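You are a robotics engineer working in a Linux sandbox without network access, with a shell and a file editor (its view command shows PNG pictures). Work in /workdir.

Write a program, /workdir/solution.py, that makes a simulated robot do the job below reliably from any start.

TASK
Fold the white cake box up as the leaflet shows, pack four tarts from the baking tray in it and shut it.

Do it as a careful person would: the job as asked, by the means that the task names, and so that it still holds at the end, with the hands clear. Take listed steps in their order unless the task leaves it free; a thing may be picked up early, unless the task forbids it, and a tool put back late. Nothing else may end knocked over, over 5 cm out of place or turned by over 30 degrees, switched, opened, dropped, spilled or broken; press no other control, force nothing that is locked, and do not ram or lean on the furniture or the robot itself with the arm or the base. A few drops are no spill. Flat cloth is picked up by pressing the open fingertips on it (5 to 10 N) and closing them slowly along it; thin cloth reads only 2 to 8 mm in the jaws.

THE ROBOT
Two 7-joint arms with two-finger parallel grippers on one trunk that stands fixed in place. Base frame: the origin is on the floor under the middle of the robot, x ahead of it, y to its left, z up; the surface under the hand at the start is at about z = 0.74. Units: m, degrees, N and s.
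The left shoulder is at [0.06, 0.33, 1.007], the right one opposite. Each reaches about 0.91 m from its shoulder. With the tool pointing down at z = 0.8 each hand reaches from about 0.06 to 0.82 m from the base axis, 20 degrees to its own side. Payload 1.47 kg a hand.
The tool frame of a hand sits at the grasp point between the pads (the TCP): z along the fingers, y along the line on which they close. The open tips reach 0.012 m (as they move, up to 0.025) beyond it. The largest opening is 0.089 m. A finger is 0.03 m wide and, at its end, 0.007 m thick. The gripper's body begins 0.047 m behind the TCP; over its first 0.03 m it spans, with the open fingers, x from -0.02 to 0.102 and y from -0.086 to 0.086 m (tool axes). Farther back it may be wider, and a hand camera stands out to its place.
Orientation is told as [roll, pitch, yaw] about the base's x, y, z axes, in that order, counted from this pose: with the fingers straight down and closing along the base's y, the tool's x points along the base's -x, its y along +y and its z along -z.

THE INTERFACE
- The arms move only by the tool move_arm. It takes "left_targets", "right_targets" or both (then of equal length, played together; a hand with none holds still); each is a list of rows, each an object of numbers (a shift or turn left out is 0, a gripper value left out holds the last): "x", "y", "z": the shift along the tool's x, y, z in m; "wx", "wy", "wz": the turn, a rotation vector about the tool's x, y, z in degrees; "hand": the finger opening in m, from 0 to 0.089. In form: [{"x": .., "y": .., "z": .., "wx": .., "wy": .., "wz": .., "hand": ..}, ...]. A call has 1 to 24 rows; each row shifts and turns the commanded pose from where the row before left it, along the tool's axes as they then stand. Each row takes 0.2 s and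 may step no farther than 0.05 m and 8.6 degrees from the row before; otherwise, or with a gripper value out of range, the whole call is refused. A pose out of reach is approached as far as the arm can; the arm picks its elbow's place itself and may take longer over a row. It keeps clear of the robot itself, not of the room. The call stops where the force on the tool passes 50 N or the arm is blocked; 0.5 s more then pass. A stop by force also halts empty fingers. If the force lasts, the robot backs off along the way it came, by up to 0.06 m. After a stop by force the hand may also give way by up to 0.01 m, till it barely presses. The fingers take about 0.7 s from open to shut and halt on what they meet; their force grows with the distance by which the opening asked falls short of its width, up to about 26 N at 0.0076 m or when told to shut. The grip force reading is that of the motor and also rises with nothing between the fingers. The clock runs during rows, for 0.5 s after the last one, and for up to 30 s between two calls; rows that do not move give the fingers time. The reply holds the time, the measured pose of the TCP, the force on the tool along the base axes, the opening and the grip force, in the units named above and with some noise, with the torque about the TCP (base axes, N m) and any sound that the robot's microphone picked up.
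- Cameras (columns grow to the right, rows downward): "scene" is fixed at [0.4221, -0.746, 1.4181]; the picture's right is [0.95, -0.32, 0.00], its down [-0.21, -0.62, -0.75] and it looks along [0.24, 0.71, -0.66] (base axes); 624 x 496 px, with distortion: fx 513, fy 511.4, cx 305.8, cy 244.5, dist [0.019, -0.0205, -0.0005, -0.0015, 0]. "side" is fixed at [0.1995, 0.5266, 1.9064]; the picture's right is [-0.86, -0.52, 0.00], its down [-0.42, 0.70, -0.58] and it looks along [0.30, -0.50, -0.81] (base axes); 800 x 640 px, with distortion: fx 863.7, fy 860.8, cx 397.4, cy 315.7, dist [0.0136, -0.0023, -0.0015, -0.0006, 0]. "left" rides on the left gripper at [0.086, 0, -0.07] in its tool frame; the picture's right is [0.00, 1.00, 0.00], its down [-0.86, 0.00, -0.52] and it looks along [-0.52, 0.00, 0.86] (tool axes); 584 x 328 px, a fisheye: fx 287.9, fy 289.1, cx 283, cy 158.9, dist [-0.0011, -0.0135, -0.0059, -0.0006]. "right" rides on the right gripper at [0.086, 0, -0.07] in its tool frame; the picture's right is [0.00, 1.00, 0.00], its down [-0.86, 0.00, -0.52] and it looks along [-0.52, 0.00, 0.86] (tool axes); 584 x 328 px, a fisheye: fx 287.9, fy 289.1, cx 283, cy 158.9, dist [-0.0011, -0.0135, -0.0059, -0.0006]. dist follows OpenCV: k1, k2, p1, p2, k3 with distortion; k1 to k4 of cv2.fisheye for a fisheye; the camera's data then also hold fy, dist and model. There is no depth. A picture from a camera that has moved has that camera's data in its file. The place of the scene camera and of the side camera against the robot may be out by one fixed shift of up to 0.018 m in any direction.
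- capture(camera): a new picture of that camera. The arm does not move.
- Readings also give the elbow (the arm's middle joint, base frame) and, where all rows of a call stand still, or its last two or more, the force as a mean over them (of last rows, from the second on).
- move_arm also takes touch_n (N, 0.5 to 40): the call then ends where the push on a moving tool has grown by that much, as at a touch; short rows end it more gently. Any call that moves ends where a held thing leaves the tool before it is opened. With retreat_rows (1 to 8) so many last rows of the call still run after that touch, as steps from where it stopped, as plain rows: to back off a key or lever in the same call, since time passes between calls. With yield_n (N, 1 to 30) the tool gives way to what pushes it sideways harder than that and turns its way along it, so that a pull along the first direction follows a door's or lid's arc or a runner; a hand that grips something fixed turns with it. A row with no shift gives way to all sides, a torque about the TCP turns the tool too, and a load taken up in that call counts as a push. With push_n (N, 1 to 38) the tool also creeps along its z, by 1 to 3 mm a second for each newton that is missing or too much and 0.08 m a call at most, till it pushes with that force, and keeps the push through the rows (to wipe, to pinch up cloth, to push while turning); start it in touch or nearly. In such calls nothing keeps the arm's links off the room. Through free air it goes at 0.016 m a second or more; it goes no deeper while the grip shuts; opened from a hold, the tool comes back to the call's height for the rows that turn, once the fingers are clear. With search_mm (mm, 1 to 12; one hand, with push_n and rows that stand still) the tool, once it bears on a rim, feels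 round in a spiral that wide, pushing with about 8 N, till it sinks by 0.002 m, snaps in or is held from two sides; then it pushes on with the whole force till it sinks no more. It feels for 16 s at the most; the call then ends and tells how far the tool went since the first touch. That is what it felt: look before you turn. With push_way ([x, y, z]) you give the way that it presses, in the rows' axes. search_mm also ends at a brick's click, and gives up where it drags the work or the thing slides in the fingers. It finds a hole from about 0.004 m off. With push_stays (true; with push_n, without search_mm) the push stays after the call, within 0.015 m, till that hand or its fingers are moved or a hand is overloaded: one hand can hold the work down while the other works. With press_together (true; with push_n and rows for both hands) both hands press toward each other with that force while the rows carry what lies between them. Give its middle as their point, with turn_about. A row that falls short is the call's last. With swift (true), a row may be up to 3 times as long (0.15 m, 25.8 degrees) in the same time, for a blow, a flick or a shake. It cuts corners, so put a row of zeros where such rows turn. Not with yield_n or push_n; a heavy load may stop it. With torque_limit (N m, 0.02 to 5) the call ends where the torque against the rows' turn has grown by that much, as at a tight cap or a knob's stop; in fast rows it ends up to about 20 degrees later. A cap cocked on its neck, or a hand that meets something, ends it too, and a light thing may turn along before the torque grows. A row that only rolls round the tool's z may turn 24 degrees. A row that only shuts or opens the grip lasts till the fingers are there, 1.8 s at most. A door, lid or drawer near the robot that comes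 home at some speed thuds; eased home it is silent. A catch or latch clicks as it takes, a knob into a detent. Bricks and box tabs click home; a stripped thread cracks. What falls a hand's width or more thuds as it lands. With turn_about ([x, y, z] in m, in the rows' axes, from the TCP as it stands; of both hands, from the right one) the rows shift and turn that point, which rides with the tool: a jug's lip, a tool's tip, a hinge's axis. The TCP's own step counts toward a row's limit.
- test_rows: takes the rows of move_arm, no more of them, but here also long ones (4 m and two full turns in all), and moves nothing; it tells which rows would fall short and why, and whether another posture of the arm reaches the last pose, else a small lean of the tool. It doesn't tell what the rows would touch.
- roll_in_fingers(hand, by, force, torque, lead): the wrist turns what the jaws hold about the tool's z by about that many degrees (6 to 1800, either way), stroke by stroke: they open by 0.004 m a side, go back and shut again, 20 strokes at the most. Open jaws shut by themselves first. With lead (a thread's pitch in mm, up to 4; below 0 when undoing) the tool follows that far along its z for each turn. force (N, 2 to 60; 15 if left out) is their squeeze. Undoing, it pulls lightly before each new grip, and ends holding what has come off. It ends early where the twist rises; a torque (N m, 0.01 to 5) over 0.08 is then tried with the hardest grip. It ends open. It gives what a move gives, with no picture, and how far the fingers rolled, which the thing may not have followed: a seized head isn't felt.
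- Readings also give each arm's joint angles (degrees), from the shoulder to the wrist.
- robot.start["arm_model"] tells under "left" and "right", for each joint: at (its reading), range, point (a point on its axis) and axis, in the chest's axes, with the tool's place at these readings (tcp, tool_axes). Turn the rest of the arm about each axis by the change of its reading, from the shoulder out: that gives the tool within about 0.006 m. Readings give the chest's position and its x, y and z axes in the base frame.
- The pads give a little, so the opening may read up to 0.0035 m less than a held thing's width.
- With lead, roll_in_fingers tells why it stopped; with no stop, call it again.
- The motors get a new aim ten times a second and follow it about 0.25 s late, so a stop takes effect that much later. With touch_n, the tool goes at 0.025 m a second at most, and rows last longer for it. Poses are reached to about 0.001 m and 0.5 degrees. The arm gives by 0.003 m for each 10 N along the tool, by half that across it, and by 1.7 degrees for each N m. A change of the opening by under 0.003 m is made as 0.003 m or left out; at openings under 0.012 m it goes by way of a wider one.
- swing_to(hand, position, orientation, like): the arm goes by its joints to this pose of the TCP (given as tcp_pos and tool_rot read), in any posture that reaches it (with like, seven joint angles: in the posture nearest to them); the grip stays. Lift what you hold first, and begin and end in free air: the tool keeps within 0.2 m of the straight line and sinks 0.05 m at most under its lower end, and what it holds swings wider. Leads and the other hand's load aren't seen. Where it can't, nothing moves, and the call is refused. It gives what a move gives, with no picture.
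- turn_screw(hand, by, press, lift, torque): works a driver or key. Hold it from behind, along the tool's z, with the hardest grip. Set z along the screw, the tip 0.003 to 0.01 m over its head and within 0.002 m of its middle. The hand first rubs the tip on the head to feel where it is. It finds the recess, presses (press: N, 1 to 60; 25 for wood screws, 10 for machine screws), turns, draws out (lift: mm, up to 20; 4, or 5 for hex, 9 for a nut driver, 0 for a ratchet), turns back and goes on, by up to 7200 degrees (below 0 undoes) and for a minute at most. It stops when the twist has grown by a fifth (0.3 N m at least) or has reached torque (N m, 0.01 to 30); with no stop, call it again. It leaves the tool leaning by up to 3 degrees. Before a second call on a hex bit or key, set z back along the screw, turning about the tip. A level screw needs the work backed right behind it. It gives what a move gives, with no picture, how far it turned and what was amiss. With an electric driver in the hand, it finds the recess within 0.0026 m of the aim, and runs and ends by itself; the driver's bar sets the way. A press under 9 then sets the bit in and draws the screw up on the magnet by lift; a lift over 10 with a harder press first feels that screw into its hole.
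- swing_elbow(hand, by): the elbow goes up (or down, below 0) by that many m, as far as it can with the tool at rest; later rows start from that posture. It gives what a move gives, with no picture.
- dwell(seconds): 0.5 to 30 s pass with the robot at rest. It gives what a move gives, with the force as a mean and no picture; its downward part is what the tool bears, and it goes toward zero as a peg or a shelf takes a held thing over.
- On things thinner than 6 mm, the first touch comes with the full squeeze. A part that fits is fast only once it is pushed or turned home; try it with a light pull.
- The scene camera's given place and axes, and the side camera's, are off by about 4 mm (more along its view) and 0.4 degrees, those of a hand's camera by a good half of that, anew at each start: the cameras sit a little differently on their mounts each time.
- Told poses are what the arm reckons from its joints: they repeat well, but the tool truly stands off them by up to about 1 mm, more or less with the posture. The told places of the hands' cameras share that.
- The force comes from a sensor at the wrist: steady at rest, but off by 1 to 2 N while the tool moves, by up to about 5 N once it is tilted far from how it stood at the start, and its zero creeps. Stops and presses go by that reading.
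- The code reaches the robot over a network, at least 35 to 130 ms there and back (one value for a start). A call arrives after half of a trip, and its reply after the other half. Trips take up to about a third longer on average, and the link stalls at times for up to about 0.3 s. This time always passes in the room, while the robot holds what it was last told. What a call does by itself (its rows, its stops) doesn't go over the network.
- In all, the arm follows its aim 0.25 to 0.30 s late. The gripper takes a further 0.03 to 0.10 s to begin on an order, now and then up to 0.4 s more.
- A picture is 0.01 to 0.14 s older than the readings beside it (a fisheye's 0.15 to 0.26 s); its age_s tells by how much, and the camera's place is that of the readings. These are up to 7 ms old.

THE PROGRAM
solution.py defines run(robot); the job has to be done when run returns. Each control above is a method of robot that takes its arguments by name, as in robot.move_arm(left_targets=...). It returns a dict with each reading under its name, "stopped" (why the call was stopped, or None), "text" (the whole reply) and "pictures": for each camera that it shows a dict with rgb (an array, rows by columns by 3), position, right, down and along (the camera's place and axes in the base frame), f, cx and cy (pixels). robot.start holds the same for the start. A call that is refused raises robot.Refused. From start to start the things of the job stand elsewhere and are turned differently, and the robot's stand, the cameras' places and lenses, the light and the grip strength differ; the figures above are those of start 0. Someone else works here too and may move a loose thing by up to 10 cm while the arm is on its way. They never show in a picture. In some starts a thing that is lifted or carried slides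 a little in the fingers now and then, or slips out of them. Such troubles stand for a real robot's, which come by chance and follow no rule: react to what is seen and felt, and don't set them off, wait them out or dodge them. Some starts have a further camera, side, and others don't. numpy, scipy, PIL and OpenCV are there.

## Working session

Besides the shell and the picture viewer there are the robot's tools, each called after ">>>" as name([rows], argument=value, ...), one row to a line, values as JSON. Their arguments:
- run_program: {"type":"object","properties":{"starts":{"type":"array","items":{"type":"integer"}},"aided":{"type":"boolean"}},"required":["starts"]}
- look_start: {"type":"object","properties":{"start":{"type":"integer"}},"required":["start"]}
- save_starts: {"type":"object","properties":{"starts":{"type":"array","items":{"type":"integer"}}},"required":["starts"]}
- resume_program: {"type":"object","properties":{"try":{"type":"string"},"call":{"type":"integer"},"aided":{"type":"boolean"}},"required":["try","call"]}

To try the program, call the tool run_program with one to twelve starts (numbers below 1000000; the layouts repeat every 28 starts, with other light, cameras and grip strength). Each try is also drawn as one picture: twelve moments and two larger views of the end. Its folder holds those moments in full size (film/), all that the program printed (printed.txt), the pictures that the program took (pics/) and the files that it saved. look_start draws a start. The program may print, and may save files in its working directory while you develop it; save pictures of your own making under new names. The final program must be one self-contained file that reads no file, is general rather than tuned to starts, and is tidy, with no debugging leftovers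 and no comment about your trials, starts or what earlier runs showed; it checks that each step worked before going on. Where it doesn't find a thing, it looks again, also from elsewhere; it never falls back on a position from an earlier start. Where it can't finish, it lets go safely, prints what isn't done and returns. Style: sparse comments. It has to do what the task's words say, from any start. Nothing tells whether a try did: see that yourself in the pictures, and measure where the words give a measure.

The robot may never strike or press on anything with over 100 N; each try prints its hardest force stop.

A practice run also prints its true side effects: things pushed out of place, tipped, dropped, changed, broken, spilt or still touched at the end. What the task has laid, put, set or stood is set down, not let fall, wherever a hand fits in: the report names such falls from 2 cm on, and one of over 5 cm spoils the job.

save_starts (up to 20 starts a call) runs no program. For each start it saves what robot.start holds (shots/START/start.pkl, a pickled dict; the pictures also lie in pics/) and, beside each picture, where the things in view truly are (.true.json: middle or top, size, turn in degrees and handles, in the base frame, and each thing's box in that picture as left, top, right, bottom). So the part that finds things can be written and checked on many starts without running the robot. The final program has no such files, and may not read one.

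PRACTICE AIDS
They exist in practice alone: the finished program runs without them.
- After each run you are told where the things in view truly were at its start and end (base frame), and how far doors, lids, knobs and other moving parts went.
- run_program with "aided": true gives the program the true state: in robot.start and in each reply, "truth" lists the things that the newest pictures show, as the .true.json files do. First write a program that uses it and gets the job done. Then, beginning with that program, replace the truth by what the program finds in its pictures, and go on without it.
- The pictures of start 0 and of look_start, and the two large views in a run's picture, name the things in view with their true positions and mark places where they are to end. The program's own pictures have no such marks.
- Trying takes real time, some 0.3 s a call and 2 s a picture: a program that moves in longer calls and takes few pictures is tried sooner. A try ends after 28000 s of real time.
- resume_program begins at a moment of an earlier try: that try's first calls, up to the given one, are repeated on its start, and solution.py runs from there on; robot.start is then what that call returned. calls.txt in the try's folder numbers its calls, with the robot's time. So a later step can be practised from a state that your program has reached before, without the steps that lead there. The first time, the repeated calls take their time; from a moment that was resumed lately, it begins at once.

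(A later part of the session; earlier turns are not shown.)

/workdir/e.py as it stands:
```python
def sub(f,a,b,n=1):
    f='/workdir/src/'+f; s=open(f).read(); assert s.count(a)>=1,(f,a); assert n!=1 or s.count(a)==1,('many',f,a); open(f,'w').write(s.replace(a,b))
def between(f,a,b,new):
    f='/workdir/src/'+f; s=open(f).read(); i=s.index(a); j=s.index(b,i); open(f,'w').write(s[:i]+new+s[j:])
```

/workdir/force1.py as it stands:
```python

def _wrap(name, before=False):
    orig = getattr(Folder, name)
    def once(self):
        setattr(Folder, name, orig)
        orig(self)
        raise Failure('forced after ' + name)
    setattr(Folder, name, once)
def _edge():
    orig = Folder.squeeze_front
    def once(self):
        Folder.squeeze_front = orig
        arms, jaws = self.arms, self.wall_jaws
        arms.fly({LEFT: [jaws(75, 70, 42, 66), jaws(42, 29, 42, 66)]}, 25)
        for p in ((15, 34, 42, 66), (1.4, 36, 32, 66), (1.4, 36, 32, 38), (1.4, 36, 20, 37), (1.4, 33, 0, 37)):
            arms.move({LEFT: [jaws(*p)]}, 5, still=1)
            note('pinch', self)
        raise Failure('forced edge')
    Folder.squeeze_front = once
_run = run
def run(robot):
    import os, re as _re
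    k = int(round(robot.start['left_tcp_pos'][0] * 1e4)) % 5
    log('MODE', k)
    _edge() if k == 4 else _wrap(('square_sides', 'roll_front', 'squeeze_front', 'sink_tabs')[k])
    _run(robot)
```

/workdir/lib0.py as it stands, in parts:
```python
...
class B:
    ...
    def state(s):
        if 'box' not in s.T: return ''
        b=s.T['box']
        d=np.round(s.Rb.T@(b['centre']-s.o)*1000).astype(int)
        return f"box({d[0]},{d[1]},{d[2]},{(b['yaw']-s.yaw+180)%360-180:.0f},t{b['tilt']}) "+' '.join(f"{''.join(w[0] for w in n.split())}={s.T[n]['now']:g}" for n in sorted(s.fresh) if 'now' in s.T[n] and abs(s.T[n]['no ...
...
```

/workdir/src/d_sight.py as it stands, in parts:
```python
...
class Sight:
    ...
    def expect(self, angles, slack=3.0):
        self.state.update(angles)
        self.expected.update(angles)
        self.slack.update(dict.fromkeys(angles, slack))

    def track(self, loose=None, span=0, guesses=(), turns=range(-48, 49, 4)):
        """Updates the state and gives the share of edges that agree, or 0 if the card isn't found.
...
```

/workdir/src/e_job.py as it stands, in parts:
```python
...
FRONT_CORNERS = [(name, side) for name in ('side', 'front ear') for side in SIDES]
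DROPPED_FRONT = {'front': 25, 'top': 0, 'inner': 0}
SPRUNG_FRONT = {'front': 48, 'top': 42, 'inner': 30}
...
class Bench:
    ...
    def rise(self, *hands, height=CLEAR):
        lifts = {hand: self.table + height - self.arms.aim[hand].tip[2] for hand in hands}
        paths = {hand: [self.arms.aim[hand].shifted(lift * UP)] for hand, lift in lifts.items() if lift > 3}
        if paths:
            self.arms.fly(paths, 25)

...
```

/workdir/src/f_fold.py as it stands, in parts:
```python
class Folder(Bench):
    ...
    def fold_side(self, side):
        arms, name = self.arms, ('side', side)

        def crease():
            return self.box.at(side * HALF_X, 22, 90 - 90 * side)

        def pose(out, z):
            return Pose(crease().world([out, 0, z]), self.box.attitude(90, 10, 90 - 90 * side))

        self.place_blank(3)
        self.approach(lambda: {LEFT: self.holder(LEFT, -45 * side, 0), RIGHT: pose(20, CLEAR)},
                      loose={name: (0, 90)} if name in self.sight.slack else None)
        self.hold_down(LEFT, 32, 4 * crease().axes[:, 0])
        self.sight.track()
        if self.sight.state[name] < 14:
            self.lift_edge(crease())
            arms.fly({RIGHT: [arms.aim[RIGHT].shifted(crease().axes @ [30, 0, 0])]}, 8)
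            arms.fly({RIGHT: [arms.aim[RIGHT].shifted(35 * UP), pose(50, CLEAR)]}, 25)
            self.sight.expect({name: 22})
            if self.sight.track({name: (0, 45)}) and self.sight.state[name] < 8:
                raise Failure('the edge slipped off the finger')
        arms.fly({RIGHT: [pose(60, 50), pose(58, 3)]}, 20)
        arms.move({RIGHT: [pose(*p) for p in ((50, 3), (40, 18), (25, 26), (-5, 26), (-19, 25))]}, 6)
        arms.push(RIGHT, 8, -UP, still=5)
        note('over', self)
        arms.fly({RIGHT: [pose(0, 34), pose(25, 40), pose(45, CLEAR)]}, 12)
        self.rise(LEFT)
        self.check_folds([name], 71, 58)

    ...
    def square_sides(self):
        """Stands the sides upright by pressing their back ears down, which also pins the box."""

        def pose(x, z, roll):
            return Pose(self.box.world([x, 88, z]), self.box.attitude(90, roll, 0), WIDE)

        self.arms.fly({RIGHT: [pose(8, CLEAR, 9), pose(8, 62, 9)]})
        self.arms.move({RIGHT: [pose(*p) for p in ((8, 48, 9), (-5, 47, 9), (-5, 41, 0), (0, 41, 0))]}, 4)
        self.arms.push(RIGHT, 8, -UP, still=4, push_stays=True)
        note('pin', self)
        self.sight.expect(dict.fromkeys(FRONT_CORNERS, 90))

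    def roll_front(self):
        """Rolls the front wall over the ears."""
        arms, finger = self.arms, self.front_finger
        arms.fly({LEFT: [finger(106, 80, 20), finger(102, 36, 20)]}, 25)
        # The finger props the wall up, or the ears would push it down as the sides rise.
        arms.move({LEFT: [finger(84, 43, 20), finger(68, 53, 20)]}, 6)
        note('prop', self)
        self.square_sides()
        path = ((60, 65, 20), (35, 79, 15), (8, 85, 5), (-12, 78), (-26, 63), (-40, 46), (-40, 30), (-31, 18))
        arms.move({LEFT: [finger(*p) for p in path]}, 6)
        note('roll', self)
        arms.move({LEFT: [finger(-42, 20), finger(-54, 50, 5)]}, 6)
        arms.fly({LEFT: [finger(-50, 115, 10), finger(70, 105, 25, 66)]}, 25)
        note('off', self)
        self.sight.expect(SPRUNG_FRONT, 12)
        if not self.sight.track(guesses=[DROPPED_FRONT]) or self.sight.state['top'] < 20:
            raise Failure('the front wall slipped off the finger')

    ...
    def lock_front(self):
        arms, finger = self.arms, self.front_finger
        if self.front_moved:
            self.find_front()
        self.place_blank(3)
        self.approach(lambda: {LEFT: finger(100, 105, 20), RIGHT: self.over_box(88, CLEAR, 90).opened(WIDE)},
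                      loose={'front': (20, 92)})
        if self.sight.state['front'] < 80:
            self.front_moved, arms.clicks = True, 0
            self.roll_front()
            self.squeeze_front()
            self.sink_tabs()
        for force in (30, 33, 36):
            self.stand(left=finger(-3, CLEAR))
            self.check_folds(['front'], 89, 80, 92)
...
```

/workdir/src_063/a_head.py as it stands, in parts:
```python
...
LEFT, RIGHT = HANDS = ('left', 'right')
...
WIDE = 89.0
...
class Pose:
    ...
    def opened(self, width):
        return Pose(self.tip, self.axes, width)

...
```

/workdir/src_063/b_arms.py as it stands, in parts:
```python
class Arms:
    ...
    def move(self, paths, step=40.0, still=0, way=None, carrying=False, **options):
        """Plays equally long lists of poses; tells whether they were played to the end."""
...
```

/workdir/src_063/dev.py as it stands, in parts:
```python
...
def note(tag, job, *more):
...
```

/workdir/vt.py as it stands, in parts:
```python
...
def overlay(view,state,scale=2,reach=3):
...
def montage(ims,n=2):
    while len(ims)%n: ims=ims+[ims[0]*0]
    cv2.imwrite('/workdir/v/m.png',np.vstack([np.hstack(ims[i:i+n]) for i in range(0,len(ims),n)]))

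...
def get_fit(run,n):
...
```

```bash
cd /workdir && python3 - <<'E'
from e import *
between('f_fold.py','''        # The finger props the wall up''',"        arms.move({LEFT: [finger(*p) for p in path]}, 6)\n        note('roll'",'''        # The finger waits under the wall's edge, since the ears push the wall down as the sides rise.
        arms.move({LEFT: [finger(80, 46, 20)]}, 6)
        note('prop', self)
        self.square_sides()
        self.sight.track()
        self.sight.expect(dict.fromkeys(FRONT_CORNERS, 90))
        path = ((61, 63, 20), (34, 78, 15), (8, 85, 5), (-12, 78), (-26, 63), (-40, 46), (-40, 30), (-31, 18))
''')
sub('f_fold.py','''        note('pin', self)
        self.sight.expect(dict.fromkeys(FRONT_CORNERS, 90))
''','''        note('pin', self)
        self.sight.expect({'front': 38, **dict.fromkeys(FRONT_CORNERS, 82)}, 6)
        self.sight.track()
''')
sub('f_fold.py','''        self.sight.track()
        self.sight.expect(dict.fromkeys(FRONT_CORNERS, 90))
''','')
sub('f_fold.py','''        self.sight.expect(SPRUNG_FRONT, 12)
        if not self.sight.track(guesses=[DROPPED_FRONT]) or self.sight.state['top'] < 20:
''','''        self.sight.expect(dict.fromkeys(FRONT_CORNERS, 91))
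        self.sight.expect(SPRUNG_FRONT, 12)
        self.sight.track(guesses=[DROPPED_FRONT])
        if self.sight.state['top'] < 20:
''')
sub('f_fold.py','''.opened(WIDE)},
                      loose={'front': (20, 92)})''','''.opened(WIDE)})''')
from vt import *
ims=[]
for r,n in (('071_start1000',173),('071_start1001',238)):
    v,st,sl=get_fit(r,n); ims+=[overlay(x,st,1.5) for x in v]
montage(ims)
E
sed -n '/def square_sides/,/def wall_jaws/p' src/f_fold.py
```

```text
    def square_sides(self):
        """Stands the sides upright by pressing their back ears down, which also pins the box."""

        def pose(x, z, roll):
            return Pose(self.box.world([x, 88, z]), self.box.attitude(90, roll, 0), WIDE)

        self.arms.fly({RIGHT: [pose(8, CLEAR, 9), pose(8, 62, 9)]})
        self.arms.move({RIGHT: [pose(*p) for p in ((8, 48, 9), (-5, 47, 9), (-5, 41, 0), (0, 41, 0))]}, 4)
        self.arms.push(RIGHT, 8, -UP, still=4, push_stays=True)
        note('pin', self)
        self.sight.expect({'front': 38, **dict.fromkeys(FRONT_CORNERS, 82)}, 6)
        self.sight.track()

    def roll_front(self):
        """Rolls the front wall over the ears."""
        arms, finger = self.arms, self.front_finger
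        arms.fly({LEFT: [finger(106, 80, 20), finger(102, 36, 20)]}, 25)
        # The finger waits under the wall's edge, since the ears push the wall down as the sides rise.
        arms.move({LEFT: [finger(80, 46, 20)]}, 6)
        note('prop', self)
        self.square_sides()
        path = ((61, 63, 20), (34, 78, 15), (8, 85, 5), (-12, 78), (-26, 63), (-40, 46), (-40, 30), (-31, 18))
        arms.move({LEFT: [finger(*p) for p in path]}, 6)
        note('roll', self)
        arms.move({LEFT: [finger(-42, 20), finger(-54, 50, 5)]}, 6)
        arms.fly({LEFT: [finger(-50, 115, 10), finger(70, 105, 25, 66)]}, 25)
        note('off', self)
        self.sight.expect(dict.fromkeys(FRONT_CORNERS, 91))
        self.sight.expect(SPRUNG_FRONT, 12)
        self.sight.track(guesses=[DROPPED_FRONT])
        if self.sight.state['top'] < 20:
            raise Failure('the front wall slipped off the finger')

    def wall_jaws(self, *place):
```

View /workdir/v/m.png

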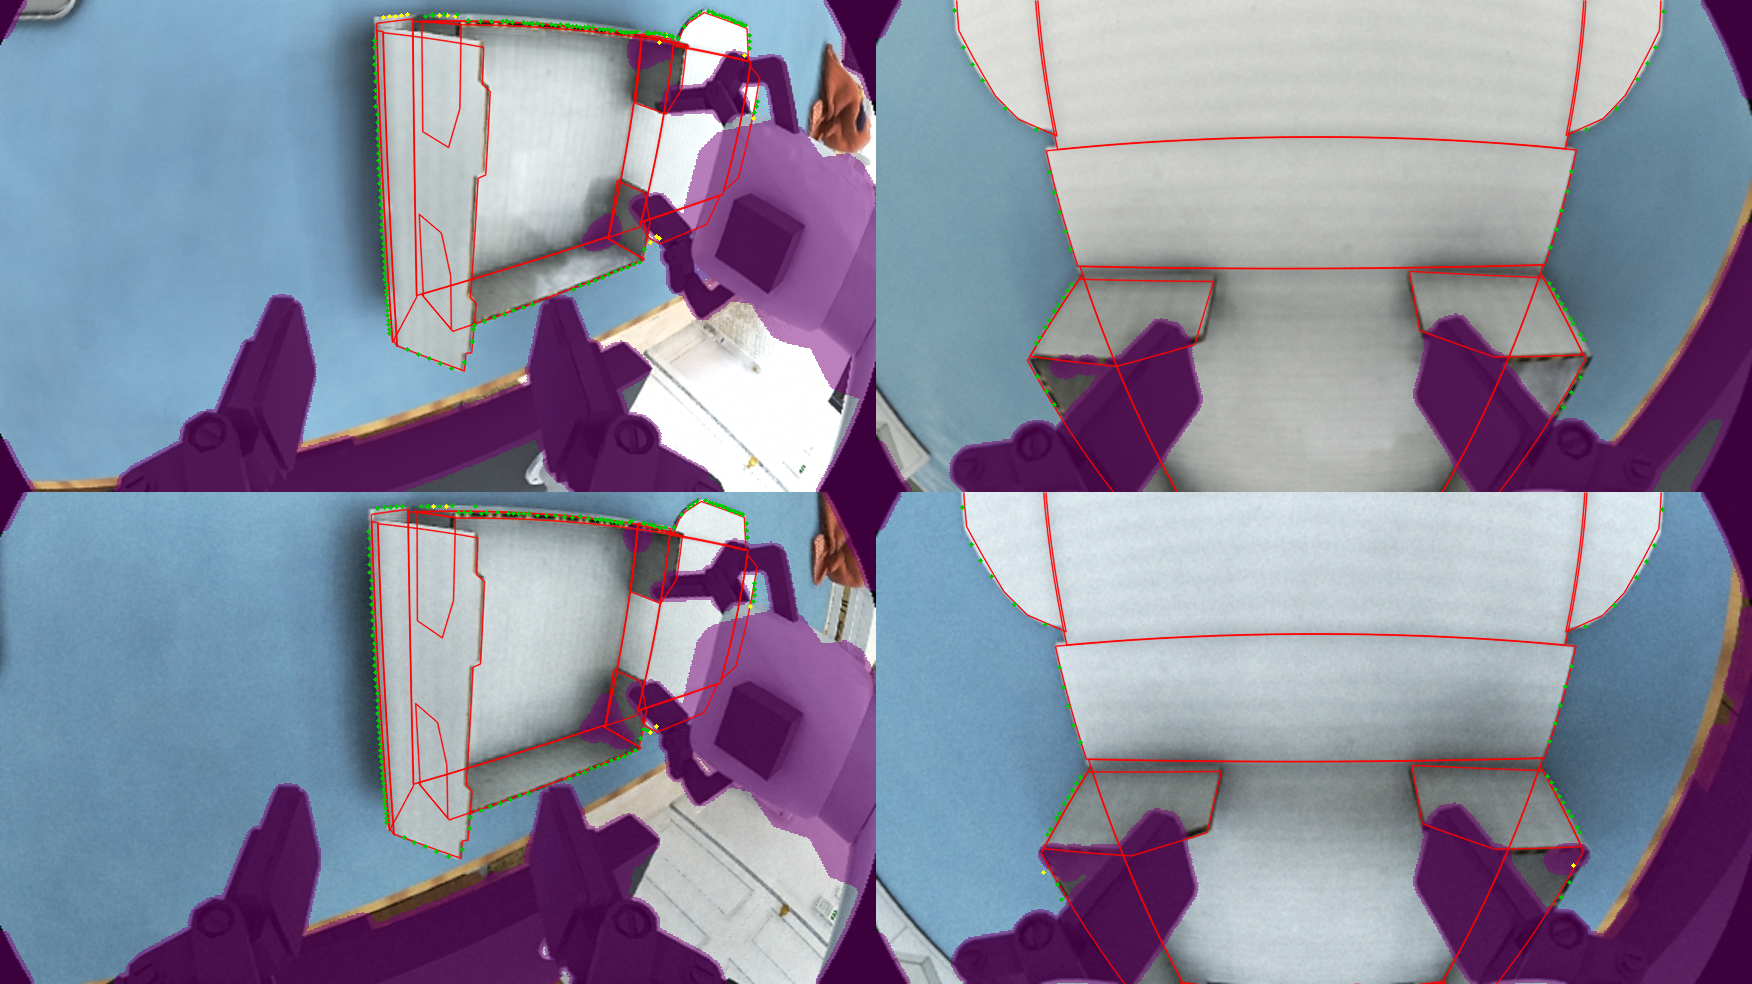

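```bash
cd /workdir && ./mk until="fold up the back" trouble=4 && cat force1.py >> solution.py
```

```text
(no output)
```

>>> run_program(starts=[1001,1002,1004,1024,1007,1026], aided=true)

```text
start 1001: the program ran to its end; ended at 413 s after 262 calls; force stops 0; side effects: none; picture: runs/072_start1001/film.png
truly, at the start (base frame, m): white cake box middle [0.653, -0.21, 0.739], turned 52.0 degrees; tart middle [0.705, 0.224, 0.754], turned 169.0 degrees; white cake box inside top [0.651, -0.209, 0.74], turned 52.0 degrees; tart middle [0.687, 0.136, 0.754], turned -151.0 degrees; tart middle [0.599, 0.153, 0.754], turned -71.0 degrees; tart middle [0.616, 0.242, 0.754], turned -111.0 degrees; white cake box left back ear middle [0.505, -0.225, 0.739], turned to 0.0 degrees (shut 90.0, open 0.0); white cake box left lid wing middle [0.426, -0.152, 0.739], turned to 0.0 degrees (shut 90.0, open 0.0); white cake box back wall middle [0.568, -0.143, 0.739], turned to -0.0 degrees (shut 90.0, open 0.0); white cake box left side middle [0.589, -0.291, 0.739], turned to 0.0 degrees (shut 90.0, open 0.0); white cake box lid middle [0.486, -0.08, 0.739], turned to 0.0 degrees (shut 90.0, open 0.0); white cake box right back ear middle [0.632, -0.063, 0.739], turned to 0.0 degrees (shut 90.0, open 0.0); white cake box lid flap middle [0.409, -0.019, 0.739], turned to 0.0 degrees (shut 90.0, open 0.0); white cake box right lid wing middle [0.542, -0.004, 0.739], turned to 0.0 degrees (shut 90.0, open 0.0); white cake box left front ear middle [0.676, -0.359, 0.739], turned to -0.0 degrees (shut 90.0, open 0.0); white cake box right side middle [0.716, -0.129, 0.739], turned to 0.0 degrees (shut 90.0, open 0.0)
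truly, at the end (base frame, m): white cake box middle [0.486, -0.172, 0.739], turned 179.0 degrees; tart middle [0.705, 0.224, 0.754], turned 169.0 degrees; white cake box inside top [0.486, -0.173, 0.741], turned 179.0 degrees; tart middle [0.687, 0.136, 0.754], turned -151.0 degrees; tart middle [0.599, 0.153, 0.754], turned -71.0 degrees; tart middle [0.616, 0.242, 0.754], turned -111.0 degrees; white cake box wall top middle [0.487, -0.088, 0.782], turned to 89.2 degrees (shut 90.0, open 0.0); white cake box inner wall middle [0.487, -0.092, 0.761], turned to 89.9 degrees (shut 90.0, open 0.0); white cake box front wall middle [0.487, -0.085, 0.761], turned to 89.3 degrees (shut 90.0, open 0.0); white cake box left back ear middle [0.543, -0.257, 0.761], turned to 86.3 degrees (shut 90.0, open 0.0); white cake box right back ear middle [0.428, -0.255, 0.761], turned to 88.4 degrees (shut 90.0, open 0.0); white cake box back wall middle [0.485, -0.28, 0.739], turned to -0.1 degrees (shut 90.0, open 0.0); white cake box left front ear middle [0.542, -0.089, 0.761], turned to 89.5 degrees (shut 90.0, open 0.0); white cake box right front ear middle [0.432, -0.088, 0.761], turned to 89.5 degrees (shut 90.0, open 0.0); white cake box left side middle [0.568, -0.172, 0.761], turned to 89.1 degrees (shut 90.0, open 0.0); white cake box right side middle [0.404, -0.171, 0.761], turned to 89.1 degrees (shut 90.0, open 0.0)
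truly, parts that move: white cake box left back ear turns from 90 (shut) to 0 (open) degrees: 0 at the start, -1.4 to 167.5 on the way, 86.3 at the end; white cake box left lid wing turns from 90 (shut) to 0 (open) degrees: 0 at the start, 0 to 0 on the way, 0 at the end; white cake box back wall turns from 90 (shut) to 0 (open) degrees: -0 at the start, -2 to 0.4 on the way, -0.1 at the end; white cake box left side turns from 90 (shut) to 0 (open) degrees: 0 at the start, 0 to 135 on the way, 89.1 at the end; white cake box lid turns from 90 (shut) to 0 (open) degrees: 0 at the start, 0 to 0 on the way, 0 at the end; white cake box right back ear turns from 90 (shut) to 0 (open) degrees: 0 at the start, -5.8 to 171.5 on the way, 88.4 at the end; white cake box lid flap turns from 90 (shut) to 0 (open) degrees: 0 at the start, 0 to 0 on the way, 0 at the end; white cake box right lid wing turns from 90 (shut) to 0 (open) degrees: 0 at the start, 0 to 0 on the way, 0 at the end

start 1002: the program ran to its end; ended at 342 s after 211 calls; force stops 0; side effects: none; picture: runs/072_start1002/film.png
truly, at the start (base frame, m): white cake box middle [0.609, -0.195, 0.738], turned -176.0 degrees; tart middle [0.564, 0.132, 0.753], turned -54.0 degrees; white cake box inside top [0.609, -0.197, 0.74], turned -176.0 degrees; tart middle [0.69, 0.111, 0.753], turned 66.0 degrees; tart middle [0.637, 0.185, 0.753], turned -14.0 degrees; tart middle [0.616, 0.059, 0.753], turned 26.0 degrees; white cake box right side middle [0.506, -0.203, 0.738], turned to 0.0 degrees (shut 90.0, open 0.0); white cake box back wall middle [0.617, -0.303, 0.738], turned to -0.0 degrees (shut 90.0, open 0.0); white cake box front wall middle [0.6, -0.087, 0.738],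 turned to -0.0 degrees (shut 90.0, open 0.0); white cake box left side middle [0.711, -0.187, 0.738], turned to 0.0 degrees (shut 90.0, open 0.0); white cake box right back ear middle [0.514, -0.311, 0.738], turned to 0.0 degrees (shut 90.0, open 0.0); white cake box wall top middle [0.598, -0.063, 0.738], turned to -0.0 degrees (shut 90.0, open 0.0); white cake box right front ear middle [0.497, -0.093, 0.738], turned to -0.0 degrees (shut 90.0, open 0.0); white cake box left back ear middle [0.719, -0.295, 0.738], turned to 0.0 degrees (shut 90.0, open 0.0); white cake box inner wall middle [0.596, -0.038, 0.738], turned to 0.0 degrees (shut 90.0, open 0.0); white cake box left front ear middle [0.703, -0.077, 0.738], turned to -0.0 degrees (shut 90.0, open 0.0)
truly, at the end (base frame, m): white cake box middle [0.483, -0.19, 0.738], turned -175.0 degrees; tart middle [0.564, 0.132, 0.753], turned -54.0 degrees; white cake box inside top [0.483, -0.192, 0.74], turned -175.0 degrees; tart middle [0.69, 0.111, 0.753], turned 66.0 degrees; tart middle [0.637, 0.185, 0.753], turned -14.0 degrees; tart middle [0.616, 0.059, 0.753], turned 26.0 degrees; white cake box wall top middle [0.476, -0.107, 0.781], turned to 94.0 degrees (shut 90.0, open 0.0); white cake box front wall middle [0.475, -0.104, 0.76], turned to 89.3 degrees (shut 90.0, open 0.0); white cake box inner wall middle [0.476, -0.111, 0.759], turned to 85.0 degrees (shut 90.0, open 0.0); white cake box left back ear middle [0.547, -0.27, 0.76], turned to 86.6 degrees (shut 90.0, open 0.0); white cake box right back ear middle [0.433, -0.279, 0.76], turned to 88.6 degrees (shut 90.0, open 0.0); white cake box back wall middle [0.492, -0.298, 0.738], turned to -0.1 degrees (shut 90.0, open 0.0); white cake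 box left front ear middle [0.53, -0.103, 0.76], turned to 89.5 degrees (shut 90.0, open 0.0); white cake box right front ear middle [0.421, -0.112, 0.76], turned to 89.5 degrees (shut 90.0, open 0.0); white cake box left side middle [0.564, -0.183, 0.76], turned to 89.8 degrees (shut 90.0, open 0.0); white cake box right side middle [0.401, -0.197, 0.76], turned to 89.8 degrees (shut 90.0, open 0.0)
truly, parts that move: white cake box right side turns from 90 (shut) to 0 (open) degrees: 0 at the start, 0 to 137.1 on the way, 89.8 at the end; white cake box back wall turns from 90 (shut) to 0 (open) degrees: -0 at the start, -2 to -0 on the way, -0.1 at the end; white cake box front wall turns from 90 (shut) to 0 (open) degrees: -0 at the start, -0 to 90.6 on the way, 89.3 at the end; white cake box left side turns from 90 (shut) to 0 (open) degrees: 0 at the start, 0 to 134.7 on the way, 89.8 at the end; white cake box right back ear turns from 90 (shut) to 0 (open) degrees: 0 at the start, -5.4 to 171.9 on the way, 88.6 at the end; white cake box wall top turns from 90 (shut) to 0 (open) degrees: -0 at the start, -0 to 98.7 on the way, 94 at the end; white cake box right front ear turns from 90 (shut) to 0 (open) degrees: -0 at the start, -5.4 to 145.1 on the way, 89.5 at the end; white cake box left back ear turns from 90 (shut) to 0 (open) degrees: 0 at the start, -1.1 to 167.6 on the way, 86.6 at the end

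start 1004: the program ran to its end; ended at 358 s after 226 calls; force stops 0; side effects: none; picture: runs/072_start1004/film.png
truly, at the start (base frame, m): white cake box middle [0.68, -0.206, 0.742], turned 163.0 degrees; tart middle [0.652, 0.077, 0.757], turned 134.0 degrees; white cake box inside top [0.679, -0.208, 0.744], turned 163.0 degrees; tart middle [0.741, 0.084, 0.757], turned 94.0 degrees; tart middle [0.645, 0.167, 0.757], turned -146.0 degrees; tart middle [0.734, 0.174, 0.757], turned 174.0 degrees; white cake box right back ear middle [0.549, -0.278, 0.742], turned to 0.0 degrees (shut 90.0, open 0.0); white cake box right side middle [0.581, -0.175, 0.742], turned to 0.0 degrees (shut 90.0, open 0.0); white cake box right lid wing middle [0.526, -0.383, 0.742], turned to 0.0 degrees (shut 90.0, open 0.0); white cake box right front ear middle [0.614, -0.07, 0.742], turned to -0.0 degrees (shut 90.0, open 0.0); white cake box back wall middle [0.647, -0.31, 0.742], turned to -0.0 degrees (shut 90.0, open 0.0); white cake box lid middle [0.616, -0.408, 0.742], turned to 0.0 degrees (shut 90.0, open 0.0); baking tray middle [0.693, 0.125, 0.745], turned 94.0 degrees; white cake box front wall middle [0.712, -0.103, 0.742], turned to -0.0 degrees (shut 90.0, open 0.0); white cake box wall top middle [0.72, -0.079, 0.742], turned to -0.0 degrees (shut 90.0, open 0.0); yellow napkin middle [0.638, 0.456, 0.756], its own corners [[0.522, 0.498, 0.745], [0.56, 0.412, 0.741], [0.697, 0.361, 0.743], [0.669, 0.515, 0.745]], 33% lying open
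truly, at the end (base frame, m): white cake box middle [0.483, -0.168, 0.742], turned 180.0 degrees; tart middle [0.652, 0.077, 0.757], turned 134.0 degrees; white cake box inside top [0.483, -0.17, 0.744], turned 180.0 degrees; tart middle [0.741, 0.084, 0.757], turned 94.0 degrees; tart middle [0.645, 0.167, 0.757], turned -146.0 degrees; tart middle [0.734, 0.174, 0.757], turned 174.0 degrees; white cake box wall top middle [0.483, -0.084, 0.785], turned to 89.6 degrees (shut 90.0, open 0.0); white cake box inner wall middle [0.483, -0.088, 0.764], turned to 89.5 degrees (shut 90.0, open 0.0); white cake box front wall middle [0.483, -0.081, 0.764], turned to 89.3 degrees (shut 90.0, open 0.0); white cake box left back ear middle [0.54, -0.252, 0.764], turned to 87.4 degrees (shut 90.0, open 0.0); white cake box right back ear middle [0.426, -0.252, 0.764], turned to 88.1 degrees (shut 90.0, open 0.0); white cake box left front ear middle [0.538, -0.085, 0.764], turned to 89.5 degrees (shut 90.0, open 0.0); white cake box back wall middle [0.483, -0.276, 0.742], turned to -0.1 degrees (shut 90.0, open 0.0); white cake box right front ear middle [0.429, -0.084, 0.764], turned to 89.5 degrees (shut 90.0, open 0.0); white cake box left side middle [0.565, -0.168, 0.764], turned to 89.1 degrees (shut 90.0, open 0.0); white cake box right side middle [0.401, -0.168, 0.764], turned to 89.1 degrees (shut 90.0, open 0.0)
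truly, parts that move: white cake box right back ear turns from 90 (shut) to 0 (open) degrees: 0 at the start, -3.9 to 170.4 on the way, 88.1 at the end; white cake box right side turns from 90 (shut) to 0 (open) degrees: 0 at the start, 0 to 136.5 on the way, 89.1 at the end; white cake box right lid wing turns from 90 (shut) to 0 (open) degrees: 0 at the start, 0 to 0 on the way, 0 at the end; white cake box right front ear turns from 90 (shut) to 0 (open) degrees: -0 at the start, -3.9 to 144.5 on the way, 89.5 at the end; white cake box back wall turns from 90 (shut) to 0 (open) degrees: -0 at the start, -2 to 0.2 on the way, -0.1 at the end; white cake box lid turns from 90 (shut) to 0 (open) degrees: 0 at the start, -0.1 to 0 on the way, 0 at the end; white cake box front wall turns from 90 (shut) to 0 (open) degrees: -0 at the start, -0 to 90.7 on the way, 89.3 at the end; white cake box wall top turns from 90 (shut) to 0 (open) degrees: -0 at the start, -0 to 98.6 on the way, 89.6 at the end

start 1024: the program ran to its end; ended at 407 s after 254 calls; force stops 0; side effects: none; picture: runs/072_start1024/film.png
truly, at the start (base frame, m): white cake box middle [0.618, -0.151, 0.743], turned 163.0 degrees; tart middle [0.659, 0.171, 0.758], turned 128.0 degrees; white cake box inside top [0.618, -0.153, 0.744], turned 163.0 degrees; tart middle [0.751, 0.258, 0.758], turned 168.0 degrees; tart middle [0.749, 0.168, 0.758], turned 88.0 degrees; tart middle [0.661, 0.261, 0.758], turned -152.0 degrees; white cake box right side middle [0.52, -0.121, 0.743], turned to 0.0 degrees (shut 90.0, open 0.0); white cake box right back ear middle [0.488, -0.224, 0.743], turned to 0.0 degrees (shut 90.0, open 0.0); white cake box right front ear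 middle [0.552, -0.015, 0.743], turned to -0.0 degrees (shut 90.0, open 0.0); white cake box back wall middle [0.586, -0.254, 0.743], turned to -0.0 degrees (shut 90.0, open 0.0); white cake box front wall middle [0.65, -0.047, 0.743], turned to -0.0 degrees (shut 90.0, open 0.0); white cake box wall top middle [0.657, -0.024, 0.743], turned to -0.0 degrees (shut 90.0, open 0.0); white cake box right lid wing middle [0.466, -0.328, 0.743], turned to 0.0 degrees (shut 90.0, open 0.0); white cake box inner wall middle [0.665, 0.0, 0.743], turned to 0.0 degrees (shut 90.0, open 0.0); baking tray middle [0.705, 0.215, 0.745], turned 88.0 degrees; white cake box lid middle [0.556, -0.353, 0.743], turned to 0.0 degrees (shut 90.0, open 0.0)
truly, at the end (base frame, m): white cake box middle [0.486, -0.166, 0.743], turned 180.0 degrees; tart middle [0.659, 0.171, 0.758], turned 128.0 degrees; white cake box inside top [0.486, -0.168, 0.744], turned 180.0 degrees; tart middle [0.751, 0.258, 0.758], turned 168.0 degrees; tart middle [0.749, 0.168, 0.758], turned 88.0 degrees; tart middle [0.661, 0.261, 0.758], turned -152.0 degrees; white cake box wall top middle [0.486, -0.083, 0.786], turned to 84.6 degrees (shut 90.0, open 0.0); white cake box inner wall middle [0.486, -0.087, 0.765], turned to 94.4 degrees (shut 90.0, open 0.0); white cake box front wall middle [0.486, -0.08, 0.764], turned to 89.3 degrees (shut 90.0, open 0.0); white cake box left front ear middle [0.541, -0.083, 0.765], turned to 89.5 degrees (shut 90.0, open 0.0); white cake box right front ear middle [0.431, -0.083, 0.765], turned to 89.5 degrees (shut 90.0, open 0.0); white cake box left back ear middle [0.543, -0.252, 0.765], turned to 84.3 degrees (shut 90.0, open 0.0); white cake box right back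 ear middle [0.428, -0.25, 0.765], turned to 87.8 degrees (shut 90.0, open 0.0); white cake box back wall middle [0.485, -0.275, 0.743], turned to -0.1 degrees (shut 90.0, open 0.0); white cake box left side middle [0.568, -0.167, 0.764], turned to 88.9 degrees (shut 90.0, open 0.0); white cake box right side middle [0.404, -0.166, 0.764], turned to 88.9 degrees (shut 90.0, open 0.0)
truly, parts that move: white cake box right side turns from 90 (shut) to 0 (open) degrees: 0 at the start, 0 to 136.2 on the way, 88.9 at the end; white cake box right back ear turns from 90 (shut) to 0 (open) degrees: 0 at the start, -3.5 to 170.9 on the way, 87.8 at the end; white cake box right front ear turns from 90 (shut) to 0 (open) degrees: -0 at the start, -3.6 to 144.9 on the way, 89.5 at the end; white cake box back wall turns from 90 (shut) to 0 (open) degrees: -0 at the start, -2 to 3.6 on the way, -0.1 at the end; white cake box front wall turns from 90 (shut) to 0 (open) degrees: -0 at the start, -0 to 90.6 on the way, 89.3 at the end; white cake box wall top turns from 90 (shut) to 0 (open) degrees: -0 at the start, -0 to 84.6 on the way, 84.6 at the end; white cake box right lid wing turns from 90 (shut) to 0 (open) degrees: 0 at the start, 0 to 0 on the way, 0 at the end; white cake box inner wall turns from 90 (shut) to 0 (open) degrees: 0 at the start, 0 to 112.8 on the way, 94.4 at the end

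start 1007: the program ran to its end; ended at 357 s after 232 calls; force stops 0; side effects: none; picture: runs/072_start1007/film.png
truly, at the start (base frame, m): white cake box middle [0.674, -0.151, 0.742], turned 143.0 degrees; tart middle [0.734, 0.278, 0.758], turned -171.0 degrees; white cake box inside top [0.673, -0.152, 0.744], turned 143.0 degrees; tart middle [0.648, 0.249, 0.758], turned -131.0 degrees; tart middle [0.763, 0.193, 0.758], turned 109.0 degrees; tart middle [0.678, 0.163, 0.758], turned 149.0 degrees; baking tray middle [0.706, 0.221, 0.745], turned 109.0 degrees; white cake box right back ear middle [0.527, -0.175, 0.742], turned to 0.0 degrees (shut 90.0, open 0.0); white cake box right lid wing middle [0.47, -0.265, 0.742], turned to 0.0 degrees (shut 90.0, open 0.0); yellow napkin middle [0.635, 0.5, 0.756], its own corners [[0.516, 0.536, 0.745], [0.559, 0.452, 0.741], [0.699, 0.408, 0.744], [0.662, 0.56, 0.745]], 33% lying open; white cake box right side middle [0.592, -0.089, 0.742], turned to 0.0 degrees (shut 90.0, open 0.0); white cake box right front ear middle [0.658, -0.001, 0.742], turned to -0.0 degrees (shut 90.0, open 0.0); white cake box back wall middle [0.609, -0.237, 0.742], turned to -0.0 degrees (shut 90.0, open 0.0); white cake box lid middle [0.546, -0.319, 0.742], turned to 0.0 degrees (shut 90.0, open 0.0)
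truly, at the end (base frame, m): white cake box middle [0.482, -0.167, 0.742], turned -179.0 degrees; tart middle [0.734, 0.278, 0.758], turned -171.0 degrees; white cake box inside top [0.483, -0.169, 0.744], turned -179.0 degrees; tart middle [0.648, 0.249, 0.758], turned -131.0 degrees; tart middle [0.763, 0.193, 0.758], turned 109.0 degrees; tart middle [0.678, 0.163, 0.758], turned 149.0 degrees; white cake box wall top middle [0.482, -0.083, 0.785], turned to 88.3 degrees (shut 90.0, open 0.0); white cake box inner wall middle [0.482, -0.087, 0.764], turned to 90.7 degrees (shut 90.0, open 0.0); white cake box front wall middle [0.482, -0.08, 0.764], turned to 89.3 degrees (shut 90.0, open 0.0); white cake box left back ear middle [0.541, -0.25, 0.764], turned to 88.2 degrees (shut 90.0, open 0.0); white cake box right back ear middle [0.426, -0.252, 0.764], turned to 87.4 degrees (shut 90.0, open 0.0); white cake box left front ear middle [0.536, -0.083, 0.764], turned to 89.5 degrees (shut 90.0, open 0.0); white cake box back wall middle [0.484, -0.275, 0.742], turned to -0.1 degrees (shut 90.0, open 0.0); white cake box right front ear middle [0.427, -0.084, 0.764], turned to 89.5 degrees (shut 90.0, open 0.0); white cake box left side middle [0.564, -0.166, 0.764], turned to 89.0 degrees (shut 90.0, open 0.0); white cake box right side middle [0.401, -0.168, 0.764], turned to 89.0 degrees (shut 90.0, open 0.0)
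truly, parts that move: white cake box right back ear turns from 90 (shut) to 0 (open) degrees: 0 at the start, -5.4 to 170.3 on the way, 87.4 at the end; white cake box right lid wing turns from 90 (shut) to 0 (open) degrees: 0 at the start, 0 to 0 on the way, 0 at the end; white cake box right side turns from 90 (shut) to 0 (open) degrees: 0 at the start, 0 to 137.2 on the way, 89 at the end; white cake box right front ear turns from 90 (shut) to 0 (open) degrees: -0 at the start, -5.4 to 146.6 on the way, 89.5 at the end; white cake box back wall turns from 90 (shut) to 0 (open) degrees: -0 at the start, -2.1 to 0.9 on the way, -0.1 at the end; white cake box lid turns from 90 (shut) to 0 (open) degrees: 0 at the start, 0 to 0 on the way, -0 at the end; white cake box lid flap turns from 90 (shut) to 0 (open) degrees: 0 at the start, 0 to 0 on the way, 0 at the end; white cake box left lid wing turns from 90 (shut) to 0 (open) degrees: 0 at the start, 0 to 0.1 on the way, 0.1 at the end

start 1026: the program ran to its end; ended at 418 s after 255 calls; force stops 0; side effects: none; picture: runs/072_start1026/film.png
truly, at the start (base frame, m): white cake box middle [0.619, -0.133, 0.738], turned 146.0 degrees; tart middle [0.766, 0.197, 0.753], turned 126.0 degrees; white cake box inside top [0.618, -0.134, 0.739], turned 146.0 degrees; tart middle [0.64, 0.218, 0.753], turned -114.0 degrees; tart middle [0.693, 0.145, 0.753], turned 166.0 degrees; tart middle [0.713, 0.271, 0.753], turned -154.0 degrees; baking tray middle [0.703, 0.208, 0.74], turned 126.0 degrees; white cake box right back ear middle [0.474, -0.163, 0.738], turned to 0.0 degrees (shut 90.0, open 0.0); white cake box right side middle [0.534, -0.074, 0.738], turned to 0.0 degrees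 (shut 90.0, open 0.0); white cake box right front ear middle [0.597, 0.016, 0.738], turned to -0.0 degrees (shut 90.0, open 0.0); white cake box right lid wing middle [0.421, -0.257, 0.738], turned to 0.0 degrees (shut 90.0, open 0.0); white cake box back wall middle [0.558, -0.222, 0.738], turned to -0.0 degrees (shut 90.0, open 0.0); white cake box lid middle [0.5, -0.307, 0.738], turned to 0.0 degrees (shut 90.0, open 0.0); yellow napkin middle [0.719, 0.465, 0.752], its own corners [[0.609, 0.523, 0.741], [0.635, 0.433, 0.737], [0.765, 0.363, 0.739], [0.758, 0.519, 0.741]], 33% lying open; white cake box inner wall middle [0.708, -0.003, 0.738], turned to 0.0 degrees (shut 90.0, open 0.0); white cake box wall top middle [0.695, -0.023, 0.738], turned to -0.0 degrees (shut 90.0, open 0.0)
truly, at the end (base frame, m): white cake box middle [0.482, -0.183, 0.738], turned 180.0 degrees; tart middle [0.766, 0.197, 0.753], turned 126.0 degrees; white cake box inside top [0.482, -0.185, 0.74], turned 180.0 degrees; tart middle [0.64, 0.218, 0.753], turned -114.0 degrees; tart middle [0.693, 0.145, 0.753], turned 166.0 degrees; tart middle [0.713, 0.271, 0.753], turned -154.0 degrees; white cake box wall top middle [0.482, -0.099, 0.781], turned to 89.7 degrees (shut 90.0, open 0.0); white cake box inner wall middle [0.482, -0.103, 0.76], turned to 89.3 degrees (shut 90.0, open 0.0); white cake box front wall middle [0.482, -0.096, 0.76], turned to 89.3 degrees (shut 90.0, open 0.0); white cake box left front ear middle [0.537, -0.1, 0.76], turned to 89.5 degrees (shut 90.0, open 0.0); white cake box right front ear middle [0.428, -0.099, 0.76], turned to 89.5 degrees (shut 90.0, open 0.0); white cake box left back ear middle [0.539, -0.268, 0.76], turned to 87.3 degrees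 (shut 90.0, open 0.0); white cake box right back ear middle [0.424, -0.267, 0.76], turned to 87.4 degrees (shut 90.0, open 0.0); white cake box back wall middle [0.481, -0.291, 0.738], turned to -0.1 degrees (shut 90.0, open 0.0); white cake box left side middle [0.564, -0.183, 0.76], turned to 89.1 degrees (shut 90.0, open 0.0); white cake box right side middle [0.4, -0.182, 0.76], turned to 89.1 degrees (shut 90.0, open 0.0)
truly, parts that move: white cake box right back ear turns from 90 (shut) to 0 (open) degrees: 0 at the start, -4.9 to 169.4 on the way, 87.4 at the end; white cake box right side turns from 90 (shut) to 0 (open) degrees: 0 at the start, 0 to 136.9 on the way, 89.1 at the end; white cake box right front ear turns from 90 (shut) to 0 (open) degrees: -0 at the start, -4.9 to 146.6 on the way, 89.5 at the end; white cake box right lid wing turns from 90 (shut) to 0 (open) degrees: 0 at the start, 0 to 0 on the way, 0 at the end; white cake box back wall turns from 90 (shut) to 0 (open) degrees: -0 at the start, -2 to 1.2 on the way, -0.1 at the end; white cake box lid turns from 90 (shut) to 0 (open) degrees: 0 at the start, -0.2 to 0 on the way, 0 at the end; white cake box inner wall turns from 90 (shut) to 0 (open) degrees: 0 at the start, 0 to 109 on the way, 89.3 at the end; white cake box wall top turns from 90 (shut) to 0 (open) degrees: -0 at the start, -0.1 to 98 on the way, 89.7 at the end
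```

```bash
cd /workdir && for d in runs/072*; do echo "## $d"; grep -E -A1 " (pin|off) " $d/log.txt | grep fit | cut -c1-90;  grep -E "MODE|Trouble|locked|DONE|Trace| prop | pin | roll L| off |again|heard" $d/log.txt | cut -c1-140; done; sed -n '/ off /,/ shut /p' runs/072_start1002/log.txt | cut -c1-120
```

```text
## runs/072_start1001
207   fit q0.90 (488,-174,179) err(-1.1,-0.0,0.4,0.3) fw~39/38 rs~86/87 rfe~82/82 ls~84/84
213   fit q0.86 (488,-176,179) err(-2.1,-0.1,0.4,-0.7) fw~48/50 wt~42/36 iw~28/30 rs~95/92
MODE 3
202 prop L(0,-167,46)F(-0,-0,-0) R(-0,88,78)F(0,0,-0)w88.8 box(-1,0,0) fw=42 lfe=74 rfe=74 wt=1 
205 pin R(-1,87,38)F(1,-0,5)w90.5 box(-1,0,0) fw=38 lfe=78 ls=84 rfe=82 rs=87 
209 roll L(-1,-51,26)F(-1,2,8) R(-2,88,30)F(1,1,8)w91.2 box(-2,2,-1) fw=90 iw=65 lbe=89 lfe=90 ls=92 rbe=91 rfe=90 rs=92 wt=72 
211 off L(0,-128,119)F(-1,-0,-0)w66.0 box(-2,2,-1) fw=50 iw=30 wt=36 
   ! 233 heard: click, click
Trouble with "roll the front wall over and lock it": forced after sink_tabs.
261 locked L(-5,-77,110)F(0,-0,0) R(-5,94,110)F(0,-0,-1)w86.4 box(-2,-0,-1)  2
## runs/072_start1002
157   fit q0.84 (487,-195,184) err(0.4,-0.6,-0.2,0.0) fw~40/38 rs~88/87 rfe~82/82 ls~83/82
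163   fit q0.92 (488,-195,184) err(0.1,-0.4,-0.2,0.1) fw~50/50 wt~40/50 iw~28/15 rs~93/92 
MODE 3
152 prop L(-1,-167,46)F(0,-0,0) R(-0,88,78)F(0,0,-0)w88.8 box(1,1,-0) fw=42 iw=1 lfe=74 rfe=74 wt=1 
155 pin R(-1,88,39)F(-0,0,5)w90.4 box(0,-0,-0) fw=38 lfe=76 ls=82 rfe=82 rs=87 
159 roll L(-1,-51,24)F(-2,4,5) R(-1,88,30)F(0,-0,7)w91.2 box(-1,0,0) fw=89 iw=35 lfe=90 ls=91 rfe=90 rs=92 wt=98 
161 off L(-1,-127,119)F(0,0,1)w66.0 box(-1,0,0) fw=50 iw=15 wt=50 
   ! 184 heard: click, click
Trouble with "roll the front wall over and lock it": forced after sink_tabs.
211 locked L(-5,-77,110)F(-0,0,-0) R(-5,93,110)F(-0,-0,-0)w86.3 box(-1,-0,-0)  2
## runs/072_start1004
171   fit q0.99 (488,-171,180) err(0.3,0.0,-0.0,-0.6) fw~40/39 rs~86/86 rfe~82/82 ls~84/83
177   fit q0.94 (488,-172,180) err(-0.9,0.6,-0.0,-0.6) fw~48/50 wt~43/50 iw~27/15 rs~94/92
MODE 3
166 prop L(-1,-166,46)F(0,-0,-0) R(-0,88,78)F(-0,0,-0)w88.9 box(-1,0,-1) fw=42 iw=1 lfe=74 rfe=74 wt=1 
169 pin R(-1,88,39)F(-1,-0,5)w90.0 box(-1,0,-1) fw=39 lfe=78 ls=83 rfe=82 rs=86 
173 roll L(-1,-52,24)F(-0,1,6) R(-1,87,31)F(1,1,7)w91.3 box(-1,2,-1) fw=89 iw=35 lbe=89 lfe=90 ls=91 rbe=90 rfe=90 rs=92 wt=98 
175 off L(-0,-127,120)F(0,0,-0)w66.0 box(-1,2,-1) fw=50 iw=15 wt=50 
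   ! 198 heard: click, click
Trouble with "roll the front wall over and lock it": forced after sink_tabs.
226 locked L(-9,-77,109)F(-0,-0,-0) R(-5,93,110)F(-0,0,-0)w86.9 box(-1,0,-0)  2
## runs/072_start1007
182   fit q0.90 (487,-172,180) err(-0.4,-0.2,0.1,-0.0) fw~39/38 rs~84/84 rfe~82/79 ls~83/8
188   fit q0.77 (488,-172,180) err(0.9,0.5,0.1,-0.1) fw~49/51 wt~41/52 iw~30/13 rs~96/92 r
MODE 2
177 prop L(0,-166,46)F(1,-0,0) R(-1,87,78)F(-0,0,0)w88.8 box(0,0,-0) fw=42 lfe=74 rfe=75 wt=1 
180 pin R(-1,88,38)F(0,0,5)w90.5 box(0,0,-0) fw=38 lfe=77 ls=83 rfe=79 rs=84 
184 roll L(-1,-50,24)F(-1,4,6) R(-2,87,30)F(1,1,8)w91.2 box(-0,1,-0) fw=91 iw=33 lbe=91 lfe=90 ls=91 rfe=90 rs=92 wt=99 
186 off L(-0,-127,119)F(0,0,-0)w66.0 box(-0,1,-0) fw=51 iw=13 wt=52 
Trouble with "roll the front wall over and lock it": forced after squeeze_front.
   ! 227 heard: click, click
232 locked L(-10,-78,110)F(0,0,-0) R(-6,94,110)F(1,0,-0)w88.8 box(-0,0,0)  2
## runs/072_start1024
169   fit q0.94 (489,-172,180) err(-0.3,-1.5,0.1,0.5) fw~40/38 rs~86/85 rfe~82/80 ls~84/83
175   fit q0.81 (489,-173,179) err(-1.5,-0.9,0.1,-0.5) fw~51/50 wt~42/37 iw~27/31 rs~94/92
215   fit q0.94 (488,-171,179) err(-0.7,-1.3,0.1,0.0) wt~55/41 iw~48/61 rs~87/85 rfe~82/83
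221   fit q0.83 (488,-172,179) err(-1.0,-1.6,0.1,-0.1) wt~44/41 iw~31/61 rs~95/92 rfe~91/8
MODE 2
164 prop L(0,-167,46)F(-0,0,0) R(-0,88,78)F(0,-0,0)w88.7 box(0,-1,0) fw=43 lfe=74 rfe=74 wt=1 
167 pin R(-1,88,38)F(0,-0,5)w90.4 box(0,-1,0) fw=38 lfe=78 ls=83 rfe=80 rs=85 
171 roll L(-1,-51,24)F(-2,3,6) R(-2,87,30)F(1,1,10)w91.3 box(-1,-0,-1) fw=90 iw=65 lbe=91 lfe=90 ls=92 rbe=90 rfe=90 rs=92 wt=72 
173 off L(-0,-127,118)F(-0,0,0)w66.1 box(-1,-0,-1) fw=50 iw=31 wt=37 
Trouble with "roll the front wall over and lock it": forced after squeeze_front.
210 prop L(0,-167,46)F(-0,0,0) R(-1,87,77)F(0,-0,0)w88.7 box(-0,-0,-0) bw=-0 fw=51 iw=61 lbe=83 lfe=77 ls=75 rfe=76 rs=75 wt=41 
213 pin R(-1,87,39)F(-0,0,5)w90.4 box(-0,-1,-0) fw=49 lfe=84 ls=86 rfe=83 rs=85 
217 roll L(-0,-56,17)F(-0,-0,0) R(-4,87,31)F(0,-0,8)w91.3 box(-1,-1,0) lfe=88 ls=92 rfe=88 rs=92 
219 off L(1,-127,118)F(-1,0,0)w66.4 box(-1,-1,0) 
   ! 240 heard: click, click
254 locked L(-6,-78,110)F(-0,0,0) R(-1,113,110)F(0,-0,-0) box(-2,-1,-0)  2
## runs/072_start1026
182   fit q0.86 (483,-173,179) err(-0.9,-1.3,-0.5,-0.3) rs~86/85 rfe~82/80 ls~82/81 lfe~82
188   fit q0.88 (484,-175,179) err(-0.8,-1.4,-0.5,-0.0) fw~47/50 wt~43/50 iw~27/16 rs~93/9
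216   fit q0.89 (485,-185,179) err(-1.1,-1.4,-0.5,-0.0) wt~69/42 iw~25/48 rs~86/84 rfe~82/
222   fit q0.83 (484,-185,179) err(-1.7,-1.5,-0.5,-0.2) fw~44/47 wt~52/42 iw~39/48 rs~95/9
MODE 4
177 prop L(-0,-167,46)F(1,-0,0) R(0,88,79)F(-0,-0,-0)w88.7 box(-1,-1,1) fw=43 lfe=74 rfe=75 wt=1 
180 pin R(-1,88,38)F(-0,-0,4)w90.1 box(-2,-1,-0) fw=40 ls=81 rfe=80 rs=85 
184 roll L(-1,-52,23)F(-1,3,4) R(-1,87,28)F(1,-0,8)w91.2 box(-2,1,-0) fw=89 iw=36 lbe=91 lfe=90 ls=91 rbe=91 rfe=90 rs=92 wt=98 
186 off L(0,-127,120)F(1,-0,0)w65.9 box(-2,1,-0) fw=50 iw=16 wt=50 
Trouble with "roll the front wall over and lock it": forced edge.
211 prop L(-0,-166,47)F(0,0,0) R(0,88,77)F(-0,-0,-0)w88.7 box(-1,-2,0) fw=50 iw=48 lbe=88 lfe=74 ls=72 rbe=88 rfe=75 rs=73 wt=42 
214 pin R(-2,88,38)F(-0,-1,4)w90.1 box(-2,-2,0) fw=47 lfe=82 ls=85 rfe=82 rs=84 
218 roll L(0,-55,18)F(0,0,-0) R(-2,88,29)F(0,-1,8)w91.2 box(-1,-1,-0) lfe=88 ls=92 rfe=88 rs=92 
220 off L(-0,-127,119)F(0,0,0)w65.9 box(-1,-1,-0) 
   ! 241 heard: click, click
255 locked L(-8,-79,110)F(0,0,0) R(-3,111,110)F(-0,-1,-0) box(-2,-1,0)  2
161 off L(-1,-127,119)F(0,0,1)w66.0 box(-1,0,0) fw=50 iw=15 wt=50 
163   fit q0.92 (488,-195,184) err(0.1,-0.4,-0.2,0.1) fw~50/50 wt~40/50 iw~28/15 rs~93/92 rfe~91/88 ls~95/92 lfe~91
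165 pinch L(-35,-108,43)F(-0,-1,2)w37.2 box(0,-0,0) fw=61 wt=63 
166 pinch L(-36,-88,46)F(-0,-1,2)w37.2 box(0,-0,0) fw=74 
167 pinch L(-35,-75,49)F(1,-3,3)w37.6 box(0,-0,0) fw=87 wt=51 
168 pinch L(-35,-70,42)F(1,-0,2)w37.2 box(0,-0,0) fw=90 iw=19 wt=70 
169 pinch L(-36,-70,35)F(-0,-1,3)w35.6 box(0,-0,0) iw=28 wt=84 
   ! 170 stopped in row 4 (left hand): the held thing left the tool
171 pinch L(-37,-72,23)F(1,-1,6)w32.8 box(0,-0,0) iw=32 wt=98 
173 freed R(-1,87,78)F(-0,-0,-1)w88.8 box(0,-0,0) 
   ! 174 stopped in row 4 (left hand): the held thing left the tool
175 pinch L(-37,-76,13)F(1,-2,7)w26.0 box(0,1,0) iw=56 
176 pinch box(0,-0,0) iw=58 
177 pinch L(-36,-80,14)F(-0,-0,3)w20.8 box(1,-1,0) iw=69 ls=89 rs=89 wt=91 
178 pinch box(2,-3,0,2) iw=81 wt=84 
179 pinch L(-35,-84,15)F(0,0,3)w13.2 box(2,-3,0) iw=102 wt=71 
180 shut box(1,1,0) iw=108 
```

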